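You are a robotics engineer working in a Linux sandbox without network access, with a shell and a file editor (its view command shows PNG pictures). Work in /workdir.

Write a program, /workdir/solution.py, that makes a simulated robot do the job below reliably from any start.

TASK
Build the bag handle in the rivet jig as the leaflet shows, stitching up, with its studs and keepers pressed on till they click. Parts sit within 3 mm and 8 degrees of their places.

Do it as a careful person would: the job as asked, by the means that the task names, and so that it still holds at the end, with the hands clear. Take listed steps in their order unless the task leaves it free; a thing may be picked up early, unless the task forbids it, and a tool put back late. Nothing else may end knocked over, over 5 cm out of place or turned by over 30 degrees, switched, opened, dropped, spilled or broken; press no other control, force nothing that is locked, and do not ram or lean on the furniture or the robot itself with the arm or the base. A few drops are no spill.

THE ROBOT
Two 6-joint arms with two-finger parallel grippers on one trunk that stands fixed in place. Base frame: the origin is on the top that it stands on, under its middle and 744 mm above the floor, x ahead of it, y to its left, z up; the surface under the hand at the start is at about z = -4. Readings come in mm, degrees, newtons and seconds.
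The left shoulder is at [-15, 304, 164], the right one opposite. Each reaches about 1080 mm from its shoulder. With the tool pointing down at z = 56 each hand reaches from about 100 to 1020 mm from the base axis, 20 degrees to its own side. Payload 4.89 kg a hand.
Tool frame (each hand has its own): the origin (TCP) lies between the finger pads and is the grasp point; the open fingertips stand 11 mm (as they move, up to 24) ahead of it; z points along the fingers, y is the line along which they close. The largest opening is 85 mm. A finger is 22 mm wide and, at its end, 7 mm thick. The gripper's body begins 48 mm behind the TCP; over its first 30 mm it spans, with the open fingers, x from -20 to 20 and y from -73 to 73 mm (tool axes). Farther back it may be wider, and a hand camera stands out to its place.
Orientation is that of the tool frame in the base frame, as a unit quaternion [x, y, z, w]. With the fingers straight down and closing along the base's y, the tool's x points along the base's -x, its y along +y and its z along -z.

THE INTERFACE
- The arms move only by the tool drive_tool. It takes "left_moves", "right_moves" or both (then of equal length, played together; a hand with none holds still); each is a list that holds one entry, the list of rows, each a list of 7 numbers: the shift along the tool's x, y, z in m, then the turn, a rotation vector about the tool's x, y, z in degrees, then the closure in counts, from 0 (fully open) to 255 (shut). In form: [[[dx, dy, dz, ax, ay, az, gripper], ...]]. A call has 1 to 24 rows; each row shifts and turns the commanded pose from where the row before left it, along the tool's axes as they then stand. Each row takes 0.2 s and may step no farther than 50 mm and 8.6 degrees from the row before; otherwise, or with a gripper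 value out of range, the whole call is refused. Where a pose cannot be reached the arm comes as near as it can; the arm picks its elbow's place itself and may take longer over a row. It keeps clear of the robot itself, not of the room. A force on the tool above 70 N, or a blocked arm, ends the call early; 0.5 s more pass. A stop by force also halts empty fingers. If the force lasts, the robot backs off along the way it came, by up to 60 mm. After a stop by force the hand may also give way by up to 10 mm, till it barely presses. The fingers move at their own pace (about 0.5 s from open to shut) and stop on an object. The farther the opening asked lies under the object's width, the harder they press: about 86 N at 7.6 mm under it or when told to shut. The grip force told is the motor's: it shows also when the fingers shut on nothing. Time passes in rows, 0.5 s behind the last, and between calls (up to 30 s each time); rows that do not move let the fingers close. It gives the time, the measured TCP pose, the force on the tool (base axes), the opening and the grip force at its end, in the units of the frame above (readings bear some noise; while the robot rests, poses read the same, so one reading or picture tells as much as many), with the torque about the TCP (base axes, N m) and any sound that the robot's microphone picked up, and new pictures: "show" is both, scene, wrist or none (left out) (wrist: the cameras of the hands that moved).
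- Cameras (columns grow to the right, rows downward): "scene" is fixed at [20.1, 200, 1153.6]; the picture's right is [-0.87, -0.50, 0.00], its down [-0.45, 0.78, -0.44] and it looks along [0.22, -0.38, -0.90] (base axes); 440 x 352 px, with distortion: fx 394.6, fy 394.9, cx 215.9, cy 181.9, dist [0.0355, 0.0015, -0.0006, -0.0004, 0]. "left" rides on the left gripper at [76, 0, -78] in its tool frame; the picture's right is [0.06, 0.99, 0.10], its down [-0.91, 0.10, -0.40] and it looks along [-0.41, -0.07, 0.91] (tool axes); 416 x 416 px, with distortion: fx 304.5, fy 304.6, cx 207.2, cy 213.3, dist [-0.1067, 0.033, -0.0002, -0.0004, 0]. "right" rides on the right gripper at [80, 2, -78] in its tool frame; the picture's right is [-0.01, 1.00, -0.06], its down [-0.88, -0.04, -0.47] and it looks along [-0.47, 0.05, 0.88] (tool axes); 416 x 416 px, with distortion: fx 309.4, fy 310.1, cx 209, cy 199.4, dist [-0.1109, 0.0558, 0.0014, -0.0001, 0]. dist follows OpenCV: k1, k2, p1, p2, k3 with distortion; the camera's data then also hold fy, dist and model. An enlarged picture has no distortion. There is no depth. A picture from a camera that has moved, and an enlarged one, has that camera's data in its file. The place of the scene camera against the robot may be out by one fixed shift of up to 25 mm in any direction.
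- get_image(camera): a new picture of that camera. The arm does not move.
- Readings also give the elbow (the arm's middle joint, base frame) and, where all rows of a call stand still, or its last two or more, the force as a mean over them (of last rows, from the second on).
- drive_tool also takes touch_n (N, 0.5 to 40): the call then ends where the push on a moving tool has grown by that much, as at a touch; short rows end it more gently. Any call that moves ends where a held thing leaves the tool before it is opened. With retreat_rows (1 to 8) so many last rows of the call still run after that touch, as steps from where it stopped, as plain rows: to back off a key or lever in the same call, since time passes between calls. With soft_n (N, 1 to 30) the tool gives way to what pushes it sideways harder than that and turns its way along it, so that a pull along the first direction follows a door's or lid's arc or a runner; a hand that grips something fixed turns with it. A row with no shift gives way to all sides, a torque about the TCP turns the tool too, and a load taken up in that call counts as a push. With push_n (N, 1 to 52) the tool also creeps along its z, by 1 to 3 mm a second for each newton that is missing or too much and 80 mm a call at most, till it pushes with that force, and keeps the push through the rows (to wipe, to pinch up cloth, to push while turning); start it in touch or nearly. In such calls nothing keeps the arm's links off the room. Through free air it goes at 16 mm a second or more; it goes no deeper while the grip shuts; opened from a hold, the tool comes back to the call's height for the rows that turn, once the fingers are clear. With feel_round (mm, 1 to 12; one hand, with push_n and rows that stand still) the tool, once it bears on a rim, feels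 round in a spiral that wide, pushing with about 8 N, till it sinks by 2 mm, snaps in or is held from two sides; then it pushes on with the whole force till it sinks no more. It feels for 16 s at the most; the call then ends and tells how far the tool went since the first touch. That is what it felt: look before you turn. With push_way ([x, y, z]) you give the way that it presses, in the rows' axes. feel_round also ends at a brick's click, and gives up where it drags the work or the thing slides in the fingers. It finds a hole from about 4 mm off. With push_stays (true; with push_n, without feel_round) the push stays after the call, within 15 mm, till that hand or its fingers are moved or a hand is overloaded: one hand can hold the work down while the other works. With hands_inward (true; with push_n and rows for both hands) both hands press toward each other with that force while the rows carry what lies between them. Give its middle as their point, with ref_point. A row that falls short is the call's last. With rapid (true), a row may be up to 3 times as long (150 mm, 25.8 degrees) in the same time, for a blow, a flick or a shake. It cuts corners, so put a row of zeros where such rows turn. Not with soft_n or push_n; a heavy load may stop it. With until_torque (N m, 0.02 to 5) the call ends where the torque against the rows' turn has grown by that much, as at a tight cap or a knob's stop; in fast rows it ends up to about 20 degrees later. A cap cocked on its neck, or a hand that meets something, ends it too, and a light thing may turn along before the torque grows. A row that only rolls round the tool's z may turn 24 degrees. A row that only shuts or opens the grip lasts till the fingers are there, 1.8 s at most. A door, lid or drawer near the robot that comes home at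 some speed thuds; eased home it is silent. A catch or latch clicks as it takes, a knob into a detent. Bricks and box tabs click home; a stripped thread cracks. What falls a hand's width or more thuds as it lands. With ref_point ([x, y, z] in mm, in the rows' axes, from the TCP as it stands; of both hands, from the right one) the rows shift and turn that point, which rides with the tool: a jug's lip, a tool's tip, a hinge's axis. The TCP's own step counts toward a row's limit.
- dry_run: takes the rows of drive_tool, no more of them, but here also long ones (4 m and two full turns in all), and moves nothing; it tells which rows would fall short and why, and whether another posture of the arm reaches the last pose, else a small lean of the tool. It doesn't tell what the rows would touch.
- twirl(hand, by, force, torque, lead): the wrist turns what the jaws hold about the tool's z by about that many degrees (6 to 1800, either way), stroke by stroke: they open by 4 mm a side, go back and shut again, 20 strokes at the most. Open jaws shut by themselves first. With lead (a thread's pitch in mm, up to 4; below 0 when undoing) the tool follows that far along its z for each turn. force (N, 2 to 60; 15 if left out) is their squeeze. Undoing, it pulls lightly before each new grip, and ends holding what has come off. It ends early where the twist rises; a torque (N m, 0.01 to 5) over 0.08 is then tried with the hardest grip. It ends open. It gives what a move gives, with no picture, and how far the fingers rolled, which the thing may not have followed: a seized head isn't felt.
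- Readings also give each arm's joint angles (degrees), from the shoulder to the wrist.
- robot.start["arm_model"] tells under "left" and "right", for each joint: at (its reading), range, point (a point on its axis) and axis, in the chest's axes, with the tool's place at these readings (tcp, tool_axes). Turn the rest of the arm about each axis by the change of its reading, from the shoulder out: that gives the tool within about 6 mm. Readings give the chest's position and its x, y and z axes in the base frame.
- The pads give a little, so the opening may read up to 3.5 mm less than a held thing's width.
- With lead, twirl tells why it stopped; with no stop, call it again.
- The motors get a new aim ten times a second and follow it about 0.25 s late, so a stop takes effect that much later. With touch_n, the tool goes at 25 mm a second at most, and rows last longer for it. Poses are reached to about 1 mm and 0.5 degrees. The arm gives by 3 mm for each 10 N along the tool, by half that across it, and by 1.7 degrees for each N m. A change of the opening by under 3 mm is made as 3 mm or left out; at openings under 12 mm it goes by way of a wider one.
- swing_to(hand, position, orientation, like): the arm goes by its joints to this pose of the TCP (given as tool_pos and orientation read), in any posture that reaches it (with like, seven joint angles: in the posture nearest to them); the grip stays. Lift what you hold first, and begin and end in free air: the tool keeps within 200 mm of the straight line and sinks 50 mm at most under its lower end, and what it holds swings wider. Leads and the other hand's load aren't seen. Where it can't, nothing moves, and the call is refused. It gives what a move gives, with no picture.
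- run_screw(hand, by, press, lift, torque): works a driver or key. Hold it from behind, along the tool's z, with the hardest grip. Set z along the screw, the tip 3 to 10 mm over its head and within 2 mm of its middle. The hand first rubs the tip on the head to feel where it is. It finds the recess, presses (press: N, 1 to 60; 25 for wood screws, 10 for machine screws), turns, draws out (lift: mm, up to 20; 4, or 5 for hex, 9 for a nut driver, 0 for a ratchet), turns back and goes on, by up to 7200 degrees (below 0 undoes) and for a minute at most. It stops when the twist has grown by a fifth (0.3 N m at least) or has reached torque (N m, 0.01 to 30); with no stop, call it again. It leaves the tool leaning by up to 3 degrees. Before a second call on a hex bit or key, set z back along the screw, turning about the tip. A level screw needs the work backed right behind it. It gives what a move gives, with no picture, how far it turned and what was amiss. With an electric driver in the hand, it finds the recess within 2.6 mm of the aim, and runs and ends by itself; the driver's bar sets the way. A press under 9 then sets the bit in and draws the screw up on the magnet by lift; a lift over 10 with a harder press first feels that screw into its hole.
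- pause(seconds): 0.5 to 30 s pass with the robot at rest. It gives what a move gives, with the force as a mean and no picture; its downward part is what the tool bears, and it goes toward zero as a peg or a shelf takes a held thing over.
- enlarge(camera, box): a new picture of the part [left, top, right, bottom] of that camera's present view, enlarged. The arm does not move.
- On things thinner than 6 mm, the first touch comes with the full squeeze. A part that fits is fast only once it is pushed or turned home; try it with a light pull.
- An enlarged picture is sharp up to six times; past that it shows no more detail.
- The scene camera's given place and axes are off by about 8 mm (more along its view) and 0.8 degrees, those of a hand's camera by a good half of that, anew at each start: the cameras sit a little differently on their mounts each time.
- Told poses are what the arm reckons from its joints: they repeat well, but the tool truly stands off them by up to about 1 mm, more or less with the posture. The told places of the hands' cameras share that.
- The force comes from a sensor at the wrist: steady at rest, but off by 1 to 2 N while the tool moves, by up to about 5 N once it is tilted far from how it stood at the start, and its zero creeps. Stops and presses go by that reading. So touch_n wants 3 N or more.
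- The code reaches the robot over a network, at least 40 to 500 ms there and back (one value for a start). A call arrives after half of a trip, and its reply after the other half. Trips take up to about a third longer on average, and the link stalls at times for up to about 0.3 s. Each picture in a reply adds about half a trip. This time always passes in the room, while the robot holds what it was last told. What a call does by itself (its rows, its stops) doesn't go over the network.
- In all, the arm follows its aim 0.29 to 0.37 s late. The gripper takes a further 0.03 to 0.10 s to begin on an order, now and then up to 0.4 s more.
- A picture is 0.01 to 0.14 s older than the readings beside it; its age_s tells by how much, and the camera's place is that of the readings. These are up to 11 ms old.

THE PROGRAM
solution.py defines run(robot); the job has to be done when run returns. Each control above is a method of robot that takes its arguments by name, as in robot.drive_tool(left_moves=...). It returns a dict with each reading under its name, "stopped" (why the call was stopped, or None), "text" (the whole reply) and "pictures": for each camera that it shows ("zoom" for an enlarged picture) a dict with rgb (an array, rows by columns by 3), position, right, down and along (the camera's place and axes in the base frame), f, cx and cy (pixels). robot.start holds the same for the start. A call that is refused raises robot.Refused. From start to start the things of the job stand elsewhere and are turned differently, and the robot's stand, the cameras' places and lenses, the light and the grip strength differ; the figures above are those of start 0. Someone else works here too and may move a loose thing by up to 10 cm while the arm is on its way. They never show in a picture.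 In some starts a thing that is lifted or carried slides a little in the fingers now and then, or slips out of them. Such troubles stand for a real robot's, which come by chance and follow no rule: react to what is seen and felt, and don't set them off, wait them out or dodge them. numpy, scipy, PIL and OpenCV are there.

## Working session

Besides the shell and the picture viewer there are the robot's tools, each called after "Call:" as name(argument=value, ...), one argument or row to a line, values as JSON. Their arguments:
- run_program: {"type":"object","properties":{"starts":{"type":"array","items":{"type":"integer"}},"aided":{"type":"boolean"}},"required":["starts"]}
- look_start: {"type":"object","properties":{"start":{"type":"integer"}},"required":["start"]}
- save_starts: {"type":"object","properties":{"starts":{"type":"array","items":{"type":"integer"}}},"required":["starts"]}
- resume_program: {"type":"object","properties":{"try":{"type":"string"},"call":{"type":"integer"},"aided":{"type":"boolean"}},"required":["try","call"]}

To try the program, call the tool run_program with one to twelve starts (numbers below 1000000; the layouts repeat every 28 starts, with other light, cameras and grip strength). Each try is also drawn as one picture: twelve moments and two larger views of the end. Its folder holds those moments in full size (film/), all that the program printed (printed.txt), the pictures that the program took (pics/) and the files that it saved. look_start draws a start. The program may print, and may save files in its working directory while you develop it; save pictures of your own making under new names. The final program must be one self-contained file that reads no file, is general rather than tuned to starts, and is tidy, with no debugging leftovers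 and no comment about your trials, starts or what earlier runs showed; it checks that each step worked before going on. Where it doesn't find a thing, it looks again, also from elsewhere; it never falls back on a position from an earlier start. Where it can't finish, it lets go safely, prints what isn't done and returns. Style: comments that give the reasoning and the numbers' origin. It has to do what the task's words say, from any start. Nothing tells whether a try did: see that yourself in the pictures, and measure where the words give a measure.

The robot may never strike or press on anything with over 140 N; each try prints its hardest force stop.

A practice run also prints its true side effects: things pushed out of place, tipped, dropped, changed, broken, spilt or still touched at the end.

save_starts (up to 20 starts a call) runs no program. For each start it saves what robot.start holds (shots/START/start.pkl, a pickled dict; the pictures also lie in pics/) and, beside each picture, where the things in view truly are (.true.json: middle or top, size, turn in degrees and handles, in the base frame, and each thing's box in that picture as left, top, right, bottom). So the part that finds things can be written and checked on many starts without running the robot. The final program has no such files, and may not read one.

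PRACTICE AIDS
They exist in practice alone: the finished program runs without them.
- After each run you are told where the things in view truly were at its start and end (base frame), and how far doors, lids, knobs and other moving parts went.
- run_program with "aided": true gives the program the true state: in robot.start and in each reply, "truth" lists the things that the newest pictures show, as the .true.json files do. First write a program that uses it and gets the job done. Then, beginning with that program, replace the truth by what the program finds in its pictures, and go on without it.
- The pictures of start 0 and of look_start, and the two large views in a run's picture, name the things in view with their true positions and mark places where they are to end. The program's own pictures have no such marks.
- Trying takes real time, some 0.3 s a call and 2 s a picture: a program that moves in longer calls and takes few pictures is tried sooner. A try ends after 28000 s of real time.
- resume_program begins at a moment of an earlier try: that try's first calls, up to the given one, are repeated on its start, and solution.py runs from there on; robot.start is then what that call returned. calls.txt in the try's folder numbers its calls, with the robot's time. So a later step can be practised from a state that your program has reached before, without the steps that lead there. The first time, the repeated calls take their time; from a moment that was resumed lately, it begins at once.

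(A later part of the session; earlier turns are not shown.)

```bash
cd /workdir && ls src dev && cat src/80_take.py
```

```text
dev:
cmd.py
col1.py
col2.py
col3.py
common.py
dims.py
dims2.py
dryan.py
ed.py
fake.py
final.py
final_052.py
gate.py
h0.py
h1.py
h2.py
in1.py
in2.py
in3.py
leaf0.py
leaf1.py
lean.py
lean2.py
lib0.py
lint.py
main_c.py
main_cal.py
main_d.py
main_hover.py
main_k.py
main_k2.py
main_k3.py
main_k4.py
main_r.py
main_t.py
main_x1.py
main_x2.py
main_x3.py
main_y.py
main_z.py
map.py
mis.sh
mk.sh
mkres.py
mont.py
n.sh
ov1.py
ov2.py
raw.py
reach.py
show.py
sit1.py
sit2.py
sit3.py
sit4.py
st1.py
st2.py
st3.py
st4.py
st5.py
st6.py
st7.py
st8.py
stats.py
stud5.py
studs.py
studs2.py
studs3.py
studs4.py
sv0.py
sv1.py
sv2.py
t1.py
t2.py
tabv.py
tile.py
tilted.py
tr.py
walls.py
walls2.py
x_up.py

src:
10_head.py
15_debug.py
20_kin.py
30_pic.py
40_leaflet.py
42_jig.py
44_parts.py
46_spot.py
48_fit.py
50_hand.py
60_cell.py
70_find.py
80_take.py
90_build.py
95_run.py
96_debug.py
# ---------------------------------------------------------------------------------------------
# Picking up and setting down
# ---------------------------------------------------------------------------------------------
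Grasp = collections.namedtuple("Grasp", "hand grip yaw tilt roll")
APPROACH = 55.0  # the hand waits this far back from a grasp while it looks at the part
RELEASE = 8.0  # the fingers open by this much to let go
SEEN, CLEARLY_SEEN = 0.53, 0.72  # a true fit finds 0.6 to 1 of its edges, a false one about 0.3
DEPTH_DOUBT = 0.12  # depth hardly shows, so a cocked or raised fit has to be this much better
STEEP = 16  # a stud or post that was taken with more lean than this is gripped anew


def grasp_pose(part, grasp, stock):
    """A grasp's tool pose, the opening on the way there, and how far both pads pass its point."""
    grip, level = grasp.grip, turn("z", part.yaw) if part.lie else part.R
    R, width = aim(grasp.yaw, grasp.tilt, grasp.roll), grip.width * part.scale
    lying = part.seen_from(part.p, level)
    point = lying.at(grip.point)
    room = point[2] - lying.foot() - grip.z * part.scale
    # Tilted pads (22 mm wide) have to hold it nearer their low corner to reach 3 mm past the point.
    sin, cos = abs(R[2, 0]) + 1e-6, -R[2, 2]
    to_corner = np.sign(grasp.tilt) * max(11 - (room - 3 * cos) / sin, 0)
    aside = np.clip(grip.shown + to_corner, -7.5, 7.5)
    past = (room - 11 * sin - aside * R[2, 0]) / cos
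    p = part.p + level @ (point - aside * R[:, 0] + (past - fingertip(width)) * R[:, 2])
    bite, R = room - width / 2 * abs(R[2, 1]), level @ R
    opening = 2 * np.abs((part.at(np.vstack(part.kind.bodies)) - p) @ R[:, 1]).max() + grip.spare
    # On the handle the fingers must stop at the layer below, or they would lift it too. Elsewhere
    # they have to bear on the ground a little, or they would ride up on the leather's thin edge.
    ground = stock.ground([part.at(grip.point)])[0] - stock.jig.table
    sunk = grasp.hand.jig.table + ground - min(lowest_tip(p, R, width), lowest_tip(p, R, opening))
    lift = max(sunk + (0.7 if not part.kind.holes else 0 if ground > 2 * PLATE_TOP else -1.2), 0)
    return p + lift * UP, R, opening, bite - max(lift, sunk)


def lowest_tip(p, R, opening):
    half = opening / 2 + 7
    return (corners((-11, 11), (-half, half), [fingertip(opening)]) @ R.T + p)[:, 2].min()


def pose_for(held, goal):
    """The tool pose that brings a held part to the goal."""
    R = goal.R @ held.R.T
    return goal.p - R @ held.p, R


def crowding(p, R, opening, neighbours):
    """0 if fingers and hand stay 5 mm off the neighbours; more, the nearer they come."""
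    near = np.c_[(neighbours[:, :3] - p) @ R, neighbours[:, 3]]
    x, y, z, radius = near.T
    # The pads as boxes of 22 by 8 by 30 mm, and the rest of the hand as balls.
    outside = np.abs([x, np.abs(y) - opening / 2 - 4, z + 15 - fingertip(opening)]).T - (11, 4, 15)
    pads = np.linalg.norm(outside.clip(0), axis=1) + outside.max(1).clip(None, 0) - radius
    room = min(pads.min(), gap(np.delete(gripper_balls(round(opening)), (7, 10), 0), near))
    return 6 * max(5 - room, 0) + 30 * max(-room, 0)


def grasps(part, stock, failed):
    """Yields ways to take the part, the easiest first, each with where the other arm should be."""
    per_degree = 3 if part.kind.holes > 1 else 1  # a strip could pivot in a corner grip
    # Leaning sideways sets the pads askew: that is for a part which lies right beside an arm.
    rolls = [0] if part.kind.round and not part.lie else [0, 8, -8, 14, -14]
    leans = sorted((per_degree * abs(tilt) + 4 * abs(roll), tilt, roll)
                   for tilt in range(-40, 41, 8) for roll in rolls)
    found, neighbours = [], stock.neighbours(part)
    for effort, tilt, roll in leans:
        while found and found[0][0] < effort:
            yield found.pop(0)[1:]
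        for hand, grip in itertools.product(stock.place.hands, part.kind.lies[part.lie]):
            for yaw in () if grip.tilt and effort else grip.yaws:
                grasp = Grasp(hand, grip, yaw, grip.tilt + tilt, roll)
                p, R, opening, bite = grasp_pose(part, grasp, stock)
                cost, rest = hand.trouble([(p, R), (p - APPROACH * R[:, 2], R)], opening)
                if cost < np.inf:
                    cost += effort + grip.bother + crowding(p, R, opening, neighbours)
                    cost += 60 * max(1.5 - bite, 0)
                    # After a failure, lean otherwise; after several, close from other sides.
                    cost += sum(30 * (angle_between(R, old_R) < 15)
                                + 20 * (abs(R[:, 1] @ old_R[:, 1]) > 0.95)
                                for old_p, old_R in failed if apart(p, old_p) < 25)
                    found.append((cost, grasp, rest))
        found.sort(key=lambda option: option[0])
    yield from (option[1:] for option in found)


def righting_trouble(hand, part, stock):
    grip = part.kind.lies[part.lie][0]
    return hand.trouble([grasp_pose(part, Grasp(hand, grip, 0, grip.tilt, 0), stock)[:2]])[0]


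def fit_as_expected(view, part):
    """The fit of a part that lies the way it was sighted, some millimetres from that place."""
    strip, alike_all_round = part.kind.holes > 1, part.kind.round and not part.lie
    turns = range(-3, 4) if strip else [0] if alike_all_round else range(-15, 16, 3)
    level = turn("z", part.yaw)
    seed = view.search([part.turned(turn("z", angle) @ part.R) for angle in turns],
                       level.T[:2], (45, 6) if strip else (9, 9))[0]
    return view.refine(seed, level, (9, 9, 3 if part.kind.holes else 0.3, 0.05, 0.05,
                                     9 if len(turns) > 1 else 0.05))


def fit_as_stray(view, part, levels):
    """The best fits of a part that may have been moved or have fallen, and lie on any face."""
    kind = part.kind
    if kind.holes > 1:
        ways = list(itertools.product(range(-4, 5, 2), range(-12, 13, 4)))
    elif kind.holes:
        ways = list(itertools.product(range(0, 360, 9), (-20, -10, 0, 10, 20)))
    else:
        ways = [(yaw, lie) for lie in kind.lies for yaw in (
            range(0, 360, 15) if lie % 180 else [0] if kind.round else range(-90, 90, 12))]
    poses = [part.turned(turn("z", part.yaw + yaw) @ turn("y", lie)) for yaw, lie in ways]
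    if kind.holes:
        poses += [part.turned(turn("z", part.yaw + yaw) @ turn("x", lean))
                  for yaw, lie in ways if not lie for lean in (-48, -34, -20, 20, 34, 48)]
    poses = [pose.moved((level - pose.foot()) * UP) for pose in poses for level in levels]
    seeds = view.search(poses, turn("z", part.yaw).T[:2], (45 if kind.holes > 1 else 20, 20))
    if not kind.holes:  # give each face its chance
        seeds = [seed for lie in kind.lies
                 for seed in [seed for seed in seeds if seed.lie == lie][:32 // len(kind.lies)]]

    def fitted(seed):
        rolled = 8 if seed.name == "stud" and seed.lie else 1
        doubt, fit = (9, 9, 3, 3, 4, 9) if kind.holes else (9, 9, 0.6, 1, rolled, 9), seed
        for _ in range(4):  # the seeds are coarse, and each round moves them by a millimetre or so
            fit = view.refine(fit, turn("z", seed.yaw), doubt, prior=seed)
        return fit

    return map(fitted, seeds[:12 if kind.holes else 32])


def inspect(hand, part, stock, stray):
    """The part as a close-up of its sighting shows it."""
    def judged(fit):
        fit.trust -= stock.oddness(fit)
        # The steel jig's bar, pockets and guides have much the same outlines as the parts.
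        if fit.kind.holes:
            overturned = fit.name == "black" and dyed(view.picture, fit, "flesh")
            coloured = dyed(view.picture, fit, fit.name) or overturned and not stock.plain_at(fit.p)
        else:
            coloured = fit.name == "stud" or not hand.jig.covers(fit.p) or view.brassy(fit)
        if not (coloured and (fit.kind.holes > 1 or view.picture.shows(fit.middle(), 15))):
            fit.trust = 0.0
        # A stud's sides mirror the table and may not show. The surer signs are the rims of its
        # base, which make up a third of its edges, or else the glint on its dome.
        if fit.name == "stud" and view.facing(fit) < -SHOWS_RIMS:
            fit.trust += fit.trust - 2 / 3
        elif fit.name == "stud":
            fit.trust += 0.1 * (not fit.lie) - 0.2 * (not view.glinting(fit))
        return fit

    def merit(fit):
        """Among so many poses one is bound to fit a little better than the expected by chance."""
        return (fit.trust + 0.06 * (fit is found) + 0.15 * (not (stray or fit.lie))
                - DEPTH_DOUBT * (fit.lie == COCKED or fit.propped))

    view = Edges(keep("hover", hand.zoom(part.box(22 if stray else 14)), part=(part.name, part.p, part.R, part.scale), stray=stray, built=[(b.name, b.p, b.R, b.scale) for b in stock.built.values()]), part)
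    found = judged(fit_as_expected(view, part))
    first = found.trust
    if stray or found.trust < CLEARLY_SEEN:
        found = max(found, *map(judged, fit_as_stray(view, part, stock.levels(part))), key=merit)
    if part.kind.holes > 1:  # a strip also fits fairly well one hole farther on
        found = max(found, *(judged(fit_as_expected(view, found.moved(shift * found.R[:, 0])))
                             for shift in (-80, 80)), key=merit)
    if part.name == "stud" and view.glinting(found):  # however it lies, it is there
        found.trust += 0.15
    LOG[-1]["fit"] = (found.name, found.p, found.R, found.scale, found.trust)
    note("inspect", len(LOG) - 1, part.name, found.p, found.p - part.p, "yaw", wrap(found.yaw - part.yaw), "slant", found.slant, "trust", first, found.trust, "stray" * stray)
    return found


def look_in_hand(hand):
    """Update the pose of the held part, which may have slid in the pads. Returns the picture."""
    part = hand.held.moved(hand.p, hand.R)
    view = Edges(keep("held", hand.zoom(part.box(8)), part=(part.name, part.p, part.R, part.scale)), part)
    askew = 0.3 + 40 * abs(hand.held.R[1, 2])  # the pads may have pulled it square
    found = view.refine(part, hand.R, (1, 1, 0.5, askew, 1.5 if part.kind.holes else 0.4, 0.5))
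    first = found.trust
    if found.trust < CLEARLY_SEEN:
        pivot = hand.p + (fingertip(hand.opening) - 3) * hand.R[:, 2]
        swung = [part.seen_from(pivot, hand.R).moved(pivot, hand.R @ turn("y", angle))
                 for angle in range(-15, 16, 3)]
        slid = [view.refine(seed, hand.R, (3, 1, 1.5, askew, 5, 0.5), prior=part)
                for seed in view.search(swung, hand.R.T[::2], (7, 3))[:5]]
        found = max(found, *slid, key=lambda fit: fit.trust + 0.08 * (fit is found))
    LOG[-1]["fit"] = (found.name, found.p, found.R, found.scale, found.trust)
    found = found.seen_from(hand.p, hand.R)
    note("held", len(LOG) - 1, found.p, found.p - hand.held.p, Rotation.from_matrix(found.R @ hand.held.R.T).as_rotvec(degrees=True), "trust", first, found.trust, "w", hand.opening)
    if found.trust > SEEN:
        hand.hold(found)
    return view.picture


def let_go(hand):
    hand.hold(None)
    hand.squeeze(hand.opening + RELEASE)
    hand.back_off(24, pace=7)


def way_out(part, point, stock):
    """The way to slide a part that cannot be gripped: off what props it, or away from the jig."""
    if part.propped:
        return heading(bearing(part.R[:, 2]))
    if stock.jig.covers(point, 35):
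        return stock.jig.outward(point)
    # What else hems it in is not known, so any way is tried that keeps off the table's edges.
    return heading(bearing(stock.jig.middle - point) + stock.dice.uniform(-90, 90))


def slide_clear(hand, part, point, stock):
    """Slide a part a little way, under the shut fingertips. Returns it as it should then lie."""
    shift, R = 25 * way_out(part, point, stock), aim(bearing(-hand.R[:, 0]))
    hand.back_off(15, pace=7)
    hand.drive([(point + shift / 6 + (fingertip(0) + 40) * UP, R)], 5, 0, rest=3)
    touched = hand.drive([(hand.p - 46 * UP, R)], 2, touch_n=4)
    if touched and hand.p[2] - fingertip(0) < point[2] + 12:
        hand.drive([(hand.p + shift, R)], 3, push_n=5)
    note("DRAG", hand.p - point, hand.force)
    return part.moved(shift)


class Picker:
    """Takes loose parts from the table, and puts them back."""

    def __init__(self, place, stock):
        self.place, self.stock = place, stock
        self.hand = place.left  # the hand that last went for a part
        self.vacated = []  # parts as they lay before they were taken: these places are free
        self.failed = []  # tool poses at which a grasp did not yield a part ready to be fitted

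    def hover(self, part, goals):
        """Bring a hand over the part. Returns a grasp that also suits one of the goals, or None."""
        for grasp, rest in itertools.islice(grasps(part, self.stock, self.failed), 80):
            hand, (p, R, opening, _) = grasp.hand, grasp_pose(part, grasp, self.stock)
            suits = self.regrips(part, grasp) or any(
                hand.trouble([pose_for(part.seen_from(p, R), goal)])[0] < 40 for goal in goals)
            # At 34 mm the camera sees past the fingers.
            if suits and hand.other.park(rest) \
                    and hand.travel(p - APPROACH * R[:, 2], R, max(opening, 34), then=[(p, R)]):
                note("hover", part.name, round(part.trust, 2), part.p, hand.name, grasp.grip.point[0], grasp.grip.width, grasp.grip.shown, tuple(map(int, grasp[2:])), "t", hand.reply["t"])
                self.hand = hand
                return grasp
        note("no grasp", part.name, part.p)
        return None

    def regrips(self, part, grasp):
        """Whether a part taken like this is first set down where it can be taken better."""
        askew = abs(grasp.tilt) > STEEP or grasp.roll
        return not grasp.grip.final or askew and not part.kind.holes and any(
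            apart(free.p, part.p) > 60 and not free.kind.holes for free in self.vacated)

    def examine(self, sighting, goals):
        """The sighted part, seen from close by, and a grasp for it; None for what there is not."""
        part, stray = sighting, sighting in self.stock.strays
        for _ in range(4):  # a part that lies otherwise than sighted needs another grasp
            grasp = self.hover(part, goals) or self.hand.park() and self.hover(part, goals)
            if not grasp:
                return part, None
            expected, part = part, inspect(grasp.hand, part, self.stock, stray)
            if part.trust < SEEN:
                break
            if np.linalg.norm(part.p - expected.p) < 15 and angle_between(part.R, expected.R) < 20 \
                    and grasp.hand.feasible([grasp_pose(part, grasp, self.stock)[:2]]):
                return part, grasp
            stray |= bool(part.lie)
        return None, None

    def find(self, name, goals):
        """A part of this kind and a grasp, with that hand right over it."""
        out_of_reach = []
        for _ in range(25):
            sighting = self.stock.best(name)
            part, grasp = self.examine(sighting, goals)
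            if grasp:
                self.stock.sightings += out_of_reach  # they may yet suit another seat
                return part, grasp
            if part:
                out_of_reach.append(sighting)
                continue
            if sighting.trust < 1:  # it was not merely expected there: something looks like it
                self.stock.refuted.append(sighting)
            if sighting.trust > 0.6 and sighting not in self.stock.strays:
                self.stock.look_round(sighting)  # someone may have moved it
        raise Failed(f"no {KINDS[name].title} was found within reach")

    def grip(self, part, grasp):
        """Close on the part and lift it."""
        hand, width = grasp.hand, grasp.grip.width * part.scale
        p, R, opening, _ = grasp_pose(part, grasp, self.stock)
        self.failed.append((p, R))
        touched = (hand.drive([(p - 18 * R[:, 2], R)], 5, opening, rest=1, touch_n=8)
                   or hand.drive([(p, R)], 5, touch_n=6))
        if touched: note("  bumped", hand.p - p, hand.force)
        # A touch near the end is the ground under the part; a tab's height is known least well.
        short = np.linalg.norm(hand.p - p) > (7 if part.name == "tab" else 3.8)
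        if not short:
            hand.clasp(width)
        note("  grip", hand.p - p, "w", hand.opening - width, hand.reply[hand.name + "_grip_force"], hand.force)
        askew = abs(hand.opening - width) > (1.3 if grasp.grip.final else 4)
        if short or askew or not hand.gripping:
            # There is only one way to grip a strip; for the other parts three are tried.
            hemmed_in = (short and part.kind.holes > 1
                         or sum(apart(p, old) < 25 for old, _ in self.failed) > 2)
            if hemmed_in and hand.jig.covers(p, 35) and part.foot() < hand.jig.middle[2] - 4:
                hand.squeeze(opening)
                part = drag_from_jig(hand, part, part.at(grasp.grip.point))
            elif short and touched:
                self.stock.note_bump(hand, part)
            raise Mishap(part, "could not be got between the fingers")
        if grasp.grip.final:
            self.failed.pop()
        held = part.seen_from(hand.p, hand.R)
        hand.hold(held.moved((0, -held.at(grasp.grip.point)[1], 0)))  # closing centres it
        hand.rise(8, pace=4)
        hand.drive([(p + 40 * UP - 27 * R[:, 2], R)], shift=20)

    def take(self, name, goals):
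        """Pick up a part of this kind, the right way up. Returns the hand that holds it."""
        for regrips in range(10):
            part, grasp = self.find(name, goals)
            self.stock.forget(part)
            self.grip(part, grasp)
            on_jig = grasp.hand.jig.covers(part.box(), 10).any()
            if not on_jig and (grasp.grip.final or not self.vacated):
                self.vacated.append(part)
            if grasp.grip.final and regrips or not self.regrips(part, grasp):
                return grasp.hand
            # Righted to within 10 degrees, a part drops onto its foot, and from less of a height.
            righted = min(grasp.tilt + part.slant - 10, RIGHTING[1])
            self.set_down(grasp.hand.held.R.T if part.kind.holes
                          else aim(0, righted) if grasp.grip.tilt else grasp.hand.R)
        raise Failed(f"the {KINDS[name].title} could not be stood upright")

    def turn_over(self):
        """Pass the held strip to the other hand, which takes it from its other face."""
        giver, taker, dice = self.hand, self.hand.other, self.stock.dice
        over = giver.held.turned(giver.held.R @ turn("x", 180))
        grips = [grip._replace(z=-5, spare=20) for grip in over.kind.lies[0][:3]
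                 if np.linalg.norm(over.at(grip.point)) > 65]
        options = []
        for _ in range(12000):  # few poses suit both arms, so many are tried, high over the table
            p = dice.uniform((150, -300, 200), (550, 300, 600))
            R = Rotation.from_quat(dice.normal(size=4)).as_matrix()
            offer, after = giver.posture(p, R), giver.posture(p - 90 * R[:, 2], R)
            if giver.at_ease(offer, None) and giver.at_ease(after, None):
                offer.body = giver.body(offer)
                grasp = Grasp(taker, grips[dice.integers(len(grips))], dice.choice(ALONG), 0, 0)
                p, R, *_ = grasp_pose(over.moved(p, R), grasp, self.stock)
                wait = taker.posture(p - 70 * R[:, 2], R)
                if taker.at_ease(wait, offer) and taker.at_ease(taker.posture(p, R), None):
                    cost, rest = giver.trouble([(offer.p, offer.R)])
                    cost += p[2] / 20 + sum(abs(arm.numbers[4] - 90) for arm in (offer, wait)) / 5
                    options.append((cost, rest, offer, after, grasp, wait, p))
        note("turn over", len(options))
        options.sort(key=lambda option: option[0])
        for cost, rest, offer, after, grasp, wait, p in options:
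            if cost < np.inf and taker.park(rest) \
                    and giver.travel(offer.p, offer.R, then=[(after.p, after.R)]) \
                    and taker.travel(wait.p, wait.R, 45, then=[(p, wait.R)]):
                part = over.moved(giver.p, giver.R)
                p, R, *_ = grasp_pose(part, grasp, self.stock)
                touched = taker.drive([(p, R)], 5, rest=1, touch_n=8)
                if not touched:
                    taker.clasp(giver.opening)
                note("  handover", offer.numbers, wait.numbers, touched, taker.opening, taker.force, giver.force)
                if not touched and taker.gripping:
                    let_go(giver)
                    giver.back_off(50, pace=20)
                    taker.hold(part.seen_from(taker.p, taker.R))
                    self.hand = taker
                    return
                taker.drive([(wait.p, wait.R)], 10, 45)

    def free_places(self, lean):
        """Poses, turned from `lean` about the vertical, that lay the held part where one lay."""
        hand, held = self.hand, self.hand.held
        neighbours, options = self.stock.neighbours(), []
        for free in self.vacated:
            if free.kind.holes == held.kind.holes:
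                # Laid the other way round, a tab would be tipped off its rest by its ring.
                yaws = {0: ANY_YAW, 1: [0]}.get(held.kind.holes, ALONG)
            else:  # a tab also finds room between the rails on which a strip lay
                yaws = ACROSS if held.name == "tab" and free.kind.holes else []
            # Near the jig both hands reach it from all sides, if nothing seems to lie close by.
            room = flat_gap(free.balls(), np.vstack([neighbours, MAST[:2]]))
            drawback = apart(free.p, hand.jig.middle) / 20 + max(80 - room, 0) / 3 + 60 * (room < 5)
            for yaw in np.add(free.yaw, yaws):
                R = turn("z", yaw) @ lean
                load = held.moved(np.zeros(3), R)
                p = at_height(free.middle() - load.middle(),
                              free.foot() - min(load.foot(), lowest_tip(0, R, hand.opening)))
                cost, rest = hand.trouble([(p, R), (p + APPROACH * UP, R)])
                cost += drawback + crowding(p, R, 45, neighbours)
                if load.slant > 45:  # it has yet to be righted, which takes room on one side
                    cost += min(100, *(righting_trouble(either, load.moved(p), self.stock)
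                                       for either in self.place.hands))
                if cost < np.inf:
                    options.append((cost, rest, p, R))
        return [option[1:] for option in sorted(options, key=lambda option: option[0])[:30]]

    def set_down(self, lean):
        """Put the held part down at a free place or, if there is none, right where the hand is."""
        def arrive():
            return any(hand.other.park(rest) and hand.travel(p + APPROACH * UP, R, then=[(p, R)])
                       for rest, p, R in self.free_places(lean))

        hand, held = self.hand, self.hand.held
        if not (arrive() or hand.p[2] > hand.jig.table + 150 and hand.park() and arrive()
                or hand.can_descend(hand.jig.table + 25)):
            raise Failed(f"the {held.kind.title} cannot be put down")
        hand.drive([(at_height(hand.p, hand.jig.table + 10), hand.R)], 3, touch_n=4)
        part = held.moved(hand.p, hand.R)
        note("set down", part.name, part.p, part.slant, hand.reply["t"])
        let_go(hand)
        self.stock.expect(part)
        self.stock.focus_on(part.p, 80)
```

```bash
cd /workdir && cat src/44_parts.py src/48_fit.py
```

```text
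# ---------------------------------------------------------------------------------------------
# The parts
# ---------------------------------------------------------------------------------------------
def lathe(*profile):
    """Corners of a round body, from (radius, height) pairs."""
    return np.array([radius * heading(angle) + z * UP
                     for radius, z in profile for angle in range(0, 360, 10)])


def leather(title, start, end, holes, places, *other_grips):
    """A piece of the 25 mm wide leather, whose ends are rounded."""
    slab = np.vstack([lathe((5, 0), (5, LEATHER))[::3] + centre
                      for centre in corners((start + 5, end - 5), (-7.5, 7.5), [0])])
    rims = [(lathe((HOLE_RADIUS, LEATHER)) + (x, 0, 0), 1) for x in holes]
    grips = [Grip(25, ALONG, (x, 0, 3), -2, abs(x) / 3) for x in places]
    return Kind(title, [slab], rims, {0: [*grips, *other_grips]}, len(holes))


def metal(width, yaws, height, z=0, bother=0, shown=0, final=True):
    """A grip, and the same with either edge of the pads, for where there is little room."""
    return [Grip(width, yaws, (0, 0, height), z, bother + 20 * (aside != shown), aside, 0, final)
            for aside in (shown, 7, -7)]


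def toppled(width, height, yaws, other_width, other_yaws, other_places=(0,)):
    """Grips that right a fallen part, and others that merely move it to where there is room."""
    righting = [Grip(width, yaws, (0, 0, height), 0, less, 0, RIGHTING[0] + less, False)
                for less in (0, 10, 20)]
    others = [grip._replace(point=(0, y, height)) for y in other_places
              for grip in metal(other_width, other_yaws, height, bother=95, final=False)]
    return righting + metal(width, ALONG, height, bother=70, final=False) + others


# A part's frame has its origin under its middle (a tab's: under its hole) and x along the handle.
# A grip meets `width` round `point` with the hand turned by one of `yaws` and leaning by `tilt`.
# The fingertips end `z` over the ground, and the point lies `shown` mm toward the camera in the
# pads. `bother` ranks the grips; only in a `final` one can the part be fitted. The fingers come
# down `spare` mm wider than the part.
Grip = collections.namedtuple("Grip", "width yaws point z bother shown tilt final spare",
                              defaults=(0, 0, True, 11))
# A kind's convex pieces, the rims that show from above (1) or below (-1), and its grips for each
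# way in which it can lie: a turn about its y axis in degrees, 0 being upright.
Kind = collections.namedtuple("Kind", "title bodies rims lies holes round", defaults=(0, False))
LEATHER, HOLE_RADIUS = 3.5, 3.7
# The least and most brightness, warmth and redness of the leather in a close-up, against the jig's
# grey steel. The stitched strip is black on its stitched face only; its other face is bare flesh.
DYES = {"beige": ((-0.8, 0.24, 0.03), (1, 0.75, 0.3)),
        "core": ((-2, 0.4, 0.42), (0, 2, 2)),
        "tab": ((-2, 0.3, 0.22), (-0.1, 1.5, 0.8)),
        "black": ((-3, -0.2, -0.12), (-0.5, 0.13, 0.12)),
        "flesh": ((-1.1, 0.13, 0), (0.3, 0.44, 0.2))}
RING = corners((30, 66), (-19, 19), (-3, 8))  # the box round a tab's ring and its loop
ALONG, ACROSS, ANY_YAW = (0, 180), (90, 270), range(0, 360, 20)
RIGHTING = (-60, 40)  # the hand can lean this far before its plug or its camera nears the table
COCKED = 14  # the lean of a post that has one side up on its pocket's rim
STRIP_GRIPS = (0, 75, -75, 100, -100)  # clear of the rest's rails and of the jig's guides
DOME = [(7.5 * x, 6.2 + 6.3 * y) for x, y, _ in map(heading, range(0, 90, 12))]
KINDS = {
    # A fallen post rests on its flange and its tip; only the flange stands high enough to grip.
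    "post": Kind("rivet post",
                 [lathe((6.4, 0), (6.5, 2.2)), lathe((2.9, 2.2), (2.9, 17.1), (1.5, 19.2))],
                 [(lathe((1.5, 19.2))[::2], 1)],
                 {0: metal(5.8, ANY_YAW, 10, z=4, shown=4),
                  COCKED: metal(5.8, ANY_YAW, 12, z=7, final=False),
                  104: toppled(13, 1, [0], 13, (35, 145, 215, 325))}, round=True),
    # A fallen stud comes to rest anywhere on its dome.
    "stud": Kind("dome stud", [lathe((7.5, 0), *DOME)],
                 [(lathe((4.1, 0)), -1), (lathe((7.5, 0)), -1)],
                 {0: metal(15, ANY_YAW, 5, z=0.7), 180: toppled(15, 3.5, ANY_YAW, 15, ANY_YAW),
                  **dict.fromkeys(range(90, 180, 15), toppled(15, 3.5, [0], 14, ANY_YAW))},
                 round=True),
    # Held across, a keeper cannot be pushed home: the fingers would meet the handle first. On its
    # side it is held across at a leg, for in the middle a pad would pass between the legs.
    "keeper": Kind("keeper", [np.vstack([corners((-5.8, 5.8), (-15.8, 15.8), (9, 11)),
                                         corners((-5.2, 5.2), (-15.2, 15.2), [11.6])]),
                              corners((-5.8, 5.8), (-15.8, -13.2), (0, 9)),
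                              corners((-5.8, 5.8), (13.2, 15.8), (0, 9))], [],
                   {0: metal(32, ALONG, 8, z=3) + metal(12, ACROSS, 10, 6.5, 45, final=False),
                    90: toppled(32, 6, [0], 11.6, ACROSS, (-14, 14)),
                    180: toppled(32, 6, ALONG, 12, ACROSS)}),
    # A tab is held where the fingers pass the outer guides. If it has fallen alongside something,
    # it is first fetched lengthwise, with one finger in its ring.
    "tab": leather("ring tab", -22, 37.5, [0], [-8],
                   Grip(59.5, ACROSS, (7.75, 0, 3), -2, 60, final=False, spare=4.5)),
    "core": leather("core strip", -90, 90, POCKETS[1:4], STRIP_GRIPS[:3]),
    "beige": leather("beige strip", -145, 145, POCKETS, STRIP_GRIPS),
    "black": leather("stitched strip", -145, 145, POCKETS, STRIP_GRIPS),
}


class Part:
    """A part at a pose, with the trust (0 to 1) that it is really there."""

    def __init__(self, name, p, R, scale, trust=1.0):
        self.name, self.p, self.R, self.scale, self.trust = name, p, R, scale, trust
        self.kind, self.yaw = KINDS[name], bearing(R[:, 1]) - 90
        self.slant = math.degrees(math.acos(np.clip(R[2, 2], -1, 1)))
        self.lie = min(self.kind.lies, key=lambda lie: abs(lie - self.slant))
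        # Leather with one long edge up on something: the jig's plate alone makes it lean by 0.3.
        self.propped = bool(self.kind.holes) and abs(R[2, 1]) > 0.2

    def at(self, points):
        return self.p + self.scale * np.asarray(points) @ self.R.T

    def moved(self, p, R=np.eye(3)):
        """The same part in the frame in which its present frame has the pose (p, R)."""
        return Part(self.name, p + R @ self.p, R @ self.R, self.scale, self.trust)

    def seen_from(self, p, R):
        return self.moved(-p @ R, R.T)

    def bounds(self):
        points = np.vstack(self.kind.bodies)
        return points.min(0), points.max(0)

    def middle(self):
        return self.at(np.mean(self.bounds(), 0))

    def foot(self):
        return self.at(np.vstack(self.kind.bodies))[:, 2].min()

    def turned(self, R):
        """The part with another orientation, its middle staying where it is."""
        turned = Part(self.name, self.p, R, self.scale, self.trust)
        return turned.moved(self.middle() - turned.middle())

    def box(self, spare=0.0):
        low, high = self.bounds()
        return self.at(corners(*zip(low - (spare, spare, 0), high + (spare, spare, 0))))

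    def balls(self):
        """Balls that fill it, in rows along its length."""
        low, high = self.bounds()
        radius = max(min(high - low) / 2, 5)
        spans = [np.linspace(-half, half, math.ceil(half / 7.5) + 1)
                 for half in ((high - low) / 2 - radius).clip(0)]
        centres = (low + high) / 2 + corners(*spans)
        if self.name == "tab":  # and its ring
            centres = np.vstack([centres, corners((36, 43, 50), (-15, 15), [3]),
                                 corners([58], (-7, 7), [3])])
        return np.c_[self.at(centres), np.full(len(centres), radius * self.scale)]


# ---------------------------------------------------------------------------------------------
# Fitting a part's outline to a close-up
# ---------------------------------------------------------------------------------------------
SHOWS_RIMS = 0.2  # a face that is turned to the camera less than this (cosine) shows no rims


class Edges:
    """The colour edges of a picture, for fitting a part that lies about where `part` does."""

    def __init__(self, picture, part):
        self.picture = picture
        self.per_mm = picture.focal[0] / np.linalg.norm(part.middle() - picture.pose()[0])
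        self.blur = max(0.16 * self.per_mm, 0.8)
        self.bright, self.warmth, _ = cv2.split(colours(picture.rgb, self.blur))
        rgb = cv2.GaussianBlur(np.float32(picture.rgb), (0, 0), self.blur)
        if part.name == "black":  # wipe out the stitching, which outshines the edge beside it
            brush = cv2.getStructuringElement(cv2.MORPH_ELLIPSE, (int(4 * self.per_mm) | 1,) * 2)
            rgb = cv2.morphologyEx(rgb, cv2.MORPH_OPEN, brush)
        # Relative changes of brightness, warmth and redness. Dividing by a broad mean, rather
        # than taking logarithms, leaves a blurred edge where it is.
        level = cv2.GaussianBlur(rgb, (0, 0), 6 * self.blur) + 10
        mix = np.float32([[1 / 3, 1.2, 1.2], [1 / 3, 0, -1.2], [1 / 3, -1.2, 0]])
        gx, gy = (cv2.Sobel(rgb, -1, *way) / level @ mix for way in ((1, 0), (0, 1)))
        self.tensor = np.dstack([(gx * gx).sum(2), 2 * (gx * gy).sum(2), (gy * gy).sum(2)])
        self.tensor /= np.median(self.tensor[..., ::2]) + 1e-7  # in units of the picture's grain
        self.hidden = np.float32(picture.fingers(0.6))

    def across(self, pixels, normals, tensor=None):
        """Edge strength across the outline: `pixels` holds a row for each of its points."""
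        tensor = self.picture.sample(self.tensor if tensor is None else tensor, pixels)
        x, y = normals.T
        return np.sqrt(np.einsum("ijk,ki->ij", tensor, [x * x, x * y, y * y]).clip(0))

    def inside(self, part):
        return self.picture.cover([part.at(body) for body in part.kind.bodies])

    def brassy(self, part):
        """Whether the part is of a much warmer colour than the grey or blue around it."""
        inside = self.inside(part)
        around = self.picture.cover([part.box(3)]) & ~inside
        return inside.any() and (np.percentile(self.warmth[inside], 70)
                                 > np.percentile(self.warmth[around], 30) + 0.4)

    def glinting(self, part):
        """Whether a lamp is mirrored in the part: nothing matt comes as near to white."""
        return (self.bright[self.inside(part)] > math.log(175)).any()

    def facing(self, part):
        """1 if the part's top faces the camera, -1 if its underside does."""
        toward = self.picture.pose()[0] - part.p
        return toward @ part.R[:, 2] / np.linalg.norm(toward)

    def outline(self, part):
        """Points (part's frame) on its visible outline and rims, and their normals (picture)."""
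        picture, loops, hulls = self.picture, [], []
        for body in part.kind.bodies:
            pixels = np.float32(picture.project(part.at(body)))
            order = cv2.convexHull(pixels, returnPoints=False)[:, 0]
            loops.append(evenly(body[order], int(12 * np.sqrt(np.ptp(body, axis=0).sum()))))
            hulls.append(pixels[order])
        loops += [rim for rim, side in part.kind.rims if side * self.facing(part) > SHOWS_RIMS]
        points, normals = [], []
        for index, loop in enumerate(loops):
            pixels = picture.project(part.at(loop))
            along = np.roll(pixels, 1, 0) - np.roll(pixels, -1, 0)
            free = picture.shows(part.at(loop)) & (picture.sample(self.hidden, pixels) == 0)
            for hull in (hulls[:index] + hulls[index + 1:]) if index < len(hulls) else ():
                free &= [cv2.pointPolygonTest(hull, tuple(pixel), True) < -0.1 for pixel in pixels]
            points.append(loop[free])
            normals.append((along[:, ::-1] * (1, -1) / np.hypot(*along.T)[:, None])[free])
        return np.vstack(points), np.vstack(normals)

    def search(self, seeds, ways, reach):
        """The seeds, each shifted along two ways to where it meets most edges; the best first."""
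        step = max(np.sqrt(np.prod(reach)) / 14, 0.3)
        shifts = corners(*(np.arange(-r, r + step / 2, step) for r in reach)) @ ways
        tensor = cv2.GaussianBlur(self.tensor, (0, 0), 0.4 * step * self.per_mm)
        found = []
        for seed in seeds:
            points, normals = self.outline(seed)
            if len(points) < 20:
                found.append((0, seed))
                continue
            skip = len(points) // 90 + 1
            pixels = self.picture.project(seed.at(points[::skip])[:, None] + shifts)
            strength = self.across(pixels, normals[::skip], tensor)
            scores = (strength / (strength + 8)).mean(0)
            found.append((scores.max(), seed.moved(shifts[scores.argmax()])))
        return [part for _, part in sorted(found, key=lambda pair: -pair[0])]

    def snap_to(self, part, band):
        """Outline points, their normals and the edges' pixels within `band` mm; the share found."""
        points, normals = self.outline(part)
        if len(points) < 20:
            return points[:0], normals[:0], normals[:0], 0.0
        offsets = np.linspace(-1, 1, 41) * max(band * self.per_mm, 1.5)
        expected = self.picture.project(part.at(points))
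        pixels = expected[:, None] + normals[:, None] * offsets[:, None]
        strength = self.across(pixels, normals)
        peak = strength.argmax(1)
        edges = pixels[range(len(peak)), peak]
        # An edge has to stand out of the grain, and run along the outline to within 30 degrees.
        crossing = self.across(edges[:, None], normals[:, ::-1] * (1, -1))[:, 0]
        found = (peak % 40 > 0) & (strength.max(1) > np.maximum(3.5, 1.7 * crossing))
        return points[found], normals[found], edges[found], found.mean()

    def refine(self, part, axes, doubt, prior=None):
        """The pose near `part` that fits the edges; its trust is the share of them found.

        `doubt` says how far (mm, degrees) it may lie from `prior`, along and about the axes.
        """
        def posed(x):
            spin = cv2.Rodrigues(axes @ np.radians(x[3:]))[0]
            return Part(part.name, prior.p + axes @ x[:3], spin @ prior.R, part.scale)

        def misses(x):
            pixels = self.picture.project(posed(x).at(points))
            return ((pixels - edges) * normals).sum(1) / self.blur

        prior = prior or part
        x = np.r_[(part.p - prior.p) @ axes,
                  Rotation.from_matrix(part.R @ prior.R.T).as_rotvec(degrees=True) @ axes]
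        for band in (2.5, 1.6) * (part.kind.holes > 1) + (1.0, 0.6, 0.4):
            points, normals, edges, _ = self.snap_to(posed(x), band)
            for _ in range(4):  # Gauss-Newton, in which stray edges count little
                miss = misses(x)
                slopes = np.array([(misses(x + step) - miss) / 0.01 for step in 0.01 * np.eye(6)]).T
                weighed = slopes.T * 0.5 / (1 + (2 * miss / max(band, 1) ** 2) ** 2)
                pull = np.diag(1 / np.square(doubt))
                x = x - np.linalg.solve(weighed @ slopes + pull, weighed @ miss + pull @ x)
        fitted = posed(x)
        fitted.trust = self.snap_to(fitted, 0.3)[3]
        return fitted


def evenly(loop, count):
    """So many points at even steps round a closed line."""
    loop = np.vstack([loop, loop[:1]])
    run = np.r_[0, np.linalg.norm(np.diff(loop, axis=0), axis=1).cumsum()]
    steps = np.linspace(0, run[-1], count, endpoint=False)
    return np.transpose([np.interp(steps, run, column) for column in loop.T])
```

```bash
cd /workdir && cat src/70_find.py src/95_run.py
```

```text
# ---------------------------------------------------------------------------------------------
# Keeping track of the loose parts
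# ---------------------------------------------------------------------------------------------
REST_HEIGHT = 18.0  # of the rests on which the leather lies, to about 2 mm
POST_HEIGHT = 16.0  # above the bar


def overlap(one, other):
    return flat_gap(one.balls(), other.balls()) < -3


def on_robot(point):
    """Whether a place is on the feet of the arms or the mast, whose bolts pass for small parts."""
    return (apart(point, (0, 0)) < 65 or point[0] < 10
            or np.abs(np.abs(point[:2]) - ARM_FOOT[:2]).max() < 92)


class Stock:
    """Where loose parts have been sighted, and how often each bit of the table has been seen."""

    def __init__(self, place):
        self.place, self.jig = place, place.left.jig
        self.sightings, self.refuted = [], []
        self.built = {}  # the parts that are in place, by their seats
        self.in_the_way = [self.jig.balls()]
        self.upset = False  # once something has gone wrong, parts may also lie on the jig
        self.strays = set()  # the sightings made since then: these parts may lie on any face
        self.missing = None  # the part that last went astray, as it was last known
        cells = corners(*(np.arange(low, high, 30) for low, high in TABLE.T), [place.table])
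        self.cells = cells[place.on_table(cells, 20)]
        self.dice = np.random.default_rng(0)
        self.focus_on(self.jig.middle, 650)

    # -- what is known to be there

    def slabs(self):
        """The corners of the jig's plate and bar and of the leather on it, from the bottom up."""
        return self.jig.slabs() + [part.box() for part in self.built.values() if part.kind.holes]

    def ground(self, points):
        """The height of the table, the jig or the handle under each point."""
        heights = np.full(len(points), self.jig.table)
        for slab in self.slabs():
            start, sides = slab[0, :2], slab[[2, 4], :2] - slab[0, :2]
            within = (np.asarray(points)[:, :2] - start) @ np.linalg.inv(sides)
            heights[((within > 0) & (within < 1)).all(1)] = slab[:, 2].max()
        return heights

    def levels(self, part):
        """The heights at which a part that was sighted here might rest."""
        around = part.middle() + corners(*[range(-24, 25, 8)] * 2, [0])
        levels = {part.foot(), *self.ground(np.vstack([around, part.balls()[:, :3]]))}
        levels.add(self.jig.table + PLATE_TOP)  # the boards of the rests are about as thick
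        if part.kind.holes:
            levels.add(self.jig.table + REST_HEIGHT)
            if self.jig.covers(part.balls()[:, :3]).any():
                levels.add(self.jig.middle[2] + POST_HEIGHT)
        levels = sorted(levels)
        return [level for level, lower in zip(levels, [-np.inf] + levels) if level > lower + 1.5]

    def oddness(self, part):
        """1 if a loose part cannot lie like this, in the air or inside something; 0 if it may."""
        ground = self.ground(np.vstack([part.middle(), part.box(), part.balls()[:, :3]]))
        solid = [other.middle() for other in self.built.values()
                 if other.name == part.name or other.name == "stud" and not part.kind.holes]
        solid += [box.mean(0) for box in self.jig.fittings() if not part.kind.holes]
        # The rests, the posts and the arms' base plates are not counted as ground.
        raised = part.foot() - ground.max() - REST_HEIGHT * bool(part.kind.holes)
        if raised > 9 or part.middle()[2] + 4 < ground[0] \
                or any(apart(middle, part.middle()) < 7 for middle in solid):
            return 1.0
        sunk = ground[0] - part.foot() - POCKET_DEPTH * (part.name == "post")
        return 0.12 * (raised > 3 or sunk > 3 and not part.kind.holes)

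    def plain_at(self, point):
        """Whether the plain strip, which looks much like bare flesh, has lain there all along."""
        return any(other.name == "beige" and other.trust > 0.6 and other not in self.strays
                   and flat_gap(other.balls(), np.r_[point, 0][None]) < 0
                   for other in self.sightings)

    def neighbours(self, of=None):
        """Balls round the things that the fingers must miss when they go for a part."""
        loose = [part for name in KINDS for trust, part in self.likely(name)
                 if trust > 0.5 and not (of and overlap(of, part))]
        parts = *loose, *self.built.values()
        return np.vstack(self.in_the_way + [part.balls() for part in parts])

    def note_bump(self, hand, part):
        """Note what a finger has met: under either one, unless one is near a known thing."""
        half, neighbours = hand.opening / 2 + 4, self.neighbours(part)
        tips = corners([0], (-half, half), [fingertip(hand.opening) + 4]) @ hand.R.T + hand.p
        tips = [np.r_[tip, 6][None] for tip in tips]
        self.in_the_way += [tip for tip in tips if gap(tip, neighbours) < 8] or tips

    # -- sightings

    def paint_out_jig(self, view):
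        """Give the jig and the handle the table's colour, so that only what lies on them shows."""
        def under(*bodies):
            return view.lay(np.float32(view.picture.cover(bodies))) > 0.5

        built = self.built.values()
        covered = under(*self.jig.fittings(),
                        *(part.box() for part in built if not part.kind.holes),
                        *(part.at(RING) for part in built if part.name == "tab"))
        foreign = np.zeros_like(covered)
        for slab in reversed(self.slabs()):
            top = under(slab[1::2]) & view.seen & ~ndimage.binary_dilation(covered)
            if self.upset and top.any():
                # Shade only darkens a face; a thing on it is brighter or of another tint.
                change = view.colours - np.median(view.colours[top], 0)
                foreign |= top & ((change[..., 0] > 0.4) | (np.abs(change[..., 1:]).max(2) > 0.22))
            covered |= under(slab)
        foreign = ndimage.binary_dilation(ndimage.binary_opening(foreign, np.ones((3, 3))))
        view.colours[ndimage.binary_dilation(covered, iterations=2) & ~foreign] = wood_colour(view)

    def scan(self, picture):
        """Note the parts that a picture shows."""
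        place = self.place
        spotters = [(spot_leather, REST_HEIGHT, 3.0), (spot_metal, 0, 1.5)]
        if self.missing and self.missing.name == "black":
            spotters.append((spot_overturned, 0, 1.5))
        for spot, foot, grain in spotters:
            view = place.table_view(picture, place.table + max(foot + 3, 7), grain)
            if view.seen.sum() > 400:
                self.paint_out_jig(view)
                for name, middle, yaw, trust in spot(view, place.scale):
                    p = at_height(middle, max(place.table + foot, *self.ground([middle])))
                    self.add(Part(name, p, turn("z", yaw), place.scale, trust))

    def add(self, part):
        """Note a sighting, with a trust that allows for where such a part is to be expected."""
        def twin(other):
            return other.name == part.name and overlap(other, part)

        if self.missing and self.missing.name == part.name:  # a fallen part is harder to spot
            part.trust **= 1 - 0.5 * math.exp(-(apart(part.p, self.missing.p) / 150) ** 2)
        if part.trust < 0.15:
            return
        near = max(np.ptp(part.box(), axis=0).max() / 3, 20)
        let_downs = sum(twin(other) and apart(other.p, part.p) < near for other in self.refuted)
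        part.trust *= 0.5 ** (let_downs + 1.5 * on_robot(part.p))
        twins = list(filter(twin, self.sightings))
        if part.trust >= max([other.trust for other in twins] + [0.1]):
            self.sightings = [other for other in self.sightings if other not in twins] + [part]
            if self.upset and self.strays.issuperset(twins):
                self.strays.add(part)

    def expect(self, part):
        """Note where a part should have come to rest. It is the next of its kind to be taken."""
        settled = part.turned(turn("z", part.yaw) @ turn("y", part.lie))
        ground = self.ground([settled.middle()])[0] + REST_HEIGHT * bool(part.kind.holes)
        settled = settled.moved((settled.foot().clip(self.jig.table, ground) - settled.foot()) * UP)
        settled.trust = 1.0
        self.sightings.append(settled)
        self.strays.add(settled)

    def forget(self, part):
        """Strike out what was sighted at a part's place, but not what lies on or under it."""
        self.sightings = [other for other in self.sightings if not overlap(other, part)
                          or bool(other.kind.holes) != bool(part.kind.holes) and other.trust > 0.7]

    def likely(self, name):
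        """Sightings of one kind as (trust, part), the likeliest first."""
        leather = [part for part in self.sightings if part.kind.holes and part.trust > 0.6]
        rated = []
        for part in self.sightings:
            if part.name == name:
                # Rails, rings and holes pass for small parts, and a piece of the core for a tab.
                doubtful = any(other.kind.holes > part.kind.holes
                               and flat_gap(other.balls(), part.balls()) < 8 for other in leather)
                rated.append((part.trust * (0.5 if doubtful else 1), part))
        return sorted(rated, key=lambda pair: -pair[0])

    # -- searching

    def focus_on(self, point, spread):
        """Begin a new search, which starts within `spread` of the point and then widens."""
        self.focus, self.spread, self.least_trust = point, spread, 0.6
        self.looks = np.zeros(len(self.cells))

    def look(self):
        """Scan the picture that shows most of what has been seen least round the focus."""
        place, views = self.place, []
        x, y = ((self.cells - self.focus)[:, :2] / (min(self.spread, 330), self.spread)).T
        worth = 0.15 ** self.looks * np.exp(-x ** 2 - y ** 2)
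        wanted = worth > worth.max() / 30
        cells, worth = self.cells[wanted], worth[wanted]
        farthest = min(200 + self.spread, 440)
        self.spread, self.least_trust = min(1.4 * self.spread, 650), 0.88 * self.least_trust
        for cell in self.dice.choice(cells, 90, p=worth / worth.sum()):
            for hand in place.hands:
                R = aim(self.dice.uniform(-180, 180), self.dice.triangular(-24, -24, 5))
                sight = self.dice.uniform(0.8, 1) * farthest * R @ hand.camera_axes[:, 2]
                p, rest = hand.camera_at(cell - sight, R), hand.other.rests[0]
                if hand.clearance(hand.posture(p, R), rest) > ROOMY + 10 and p[0] > 50:
                    shown = place.unhidden(hand.preview(p, R), cells, rest)
                    busy = np.linalg.norm(hand.other.p - rest.p) < 20
                    views.append((worth[shown].sum() * (1.3 if busy else 1), hand, rest, p, R))
        for _, hand, rest, p, R in sorted(views, key=lambda view: -view[0])[:8]:
            if hand.other.park(rest) and hand.travel(p, R, WIDE_OPEN):
                picture = keep("survey", hand.snap(), built=[(b.name, b.p, b.R, b.scale) for b in self.built.values()])
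                self.scan(picture)
                # A part at the edge of the view may be missed, so that counts as less of a look.
                self.looks += np.mean([place.unhidden(picture, self.cells + shift, hand.other.now)
                                       for shift in corners((-16, 16), (-16, 16), [10])], 0) ** 3
                note("view", len(LOG) - 1, hand.name, p, (self.looks < 1).sum(), "t", hand.reply["t"])
                break
        self.looks[wanted] += 0.15  # or places that no camera can see would be tried for ever

    def look_round(self, part):
        """Look for a part that has gone astray."""
        self.upset, self.missing = True, part
        self.focus_on(part.middle(), 80 + np.ptp(part.box(), axis=0).max() / 2)
        self.look()
        self.look()

    def survey(self, wanted):
        """Look round until the wanted numbers of parts have been sighted well."""
        for _ in range(9):
            if all(sum(trust > 0.7 for trust, _ in self.likely(name)) >= count
                   for name, count in wanted.items()):
                break
            self.look()
        self.least_trust = 0.45

    def best(self, name):
        """Take the likeliest sighting of a kind off the list; for a poor one, look on first."""
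        for _ in range(22):
            trust, part = (self.likely(name) + [(0, None)])[0]
            if trust > self.least_trust:
                self.sightings.remove(part)
                return part
            self.look()
        raise Failed(f"no {KINDS[name].title} was found")


def run(robot):
    place, builder = Workplace(robot), None
    try:
        order = place.read_leaflet()
        jig = place.find_jig()
        for hand in place.hands:
            place.calibrate(hand, jig)
            jig = hand.jig
        builder = Builder(place, order)
        builder.build()
        print("The handle is built; all studs and keepers have clicked.")
    except Exception as reason:  # whatever it is, the hands still have to let go and get clear
        missing = collections.Counter(seat.name for seat in builder.to_do()) if builder else KIT
        listed = ", ".join(f"{count} x {KINDS[name].title}" for name, count in missing.items())
        print(f"The handle is not finished: {reason}. Still to be fitted: {listed}.")
    for hand in place.hands:
        with contextlib.suppress(Failed, Mishap, robot.Refused):
            if hand.held:
                builder.picker.set_down(hand.held.R.T)
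    for hand in place.hands:
        with contextlib.suppress(Failed, Mishap, robot.Refused):
            hand.park()
```

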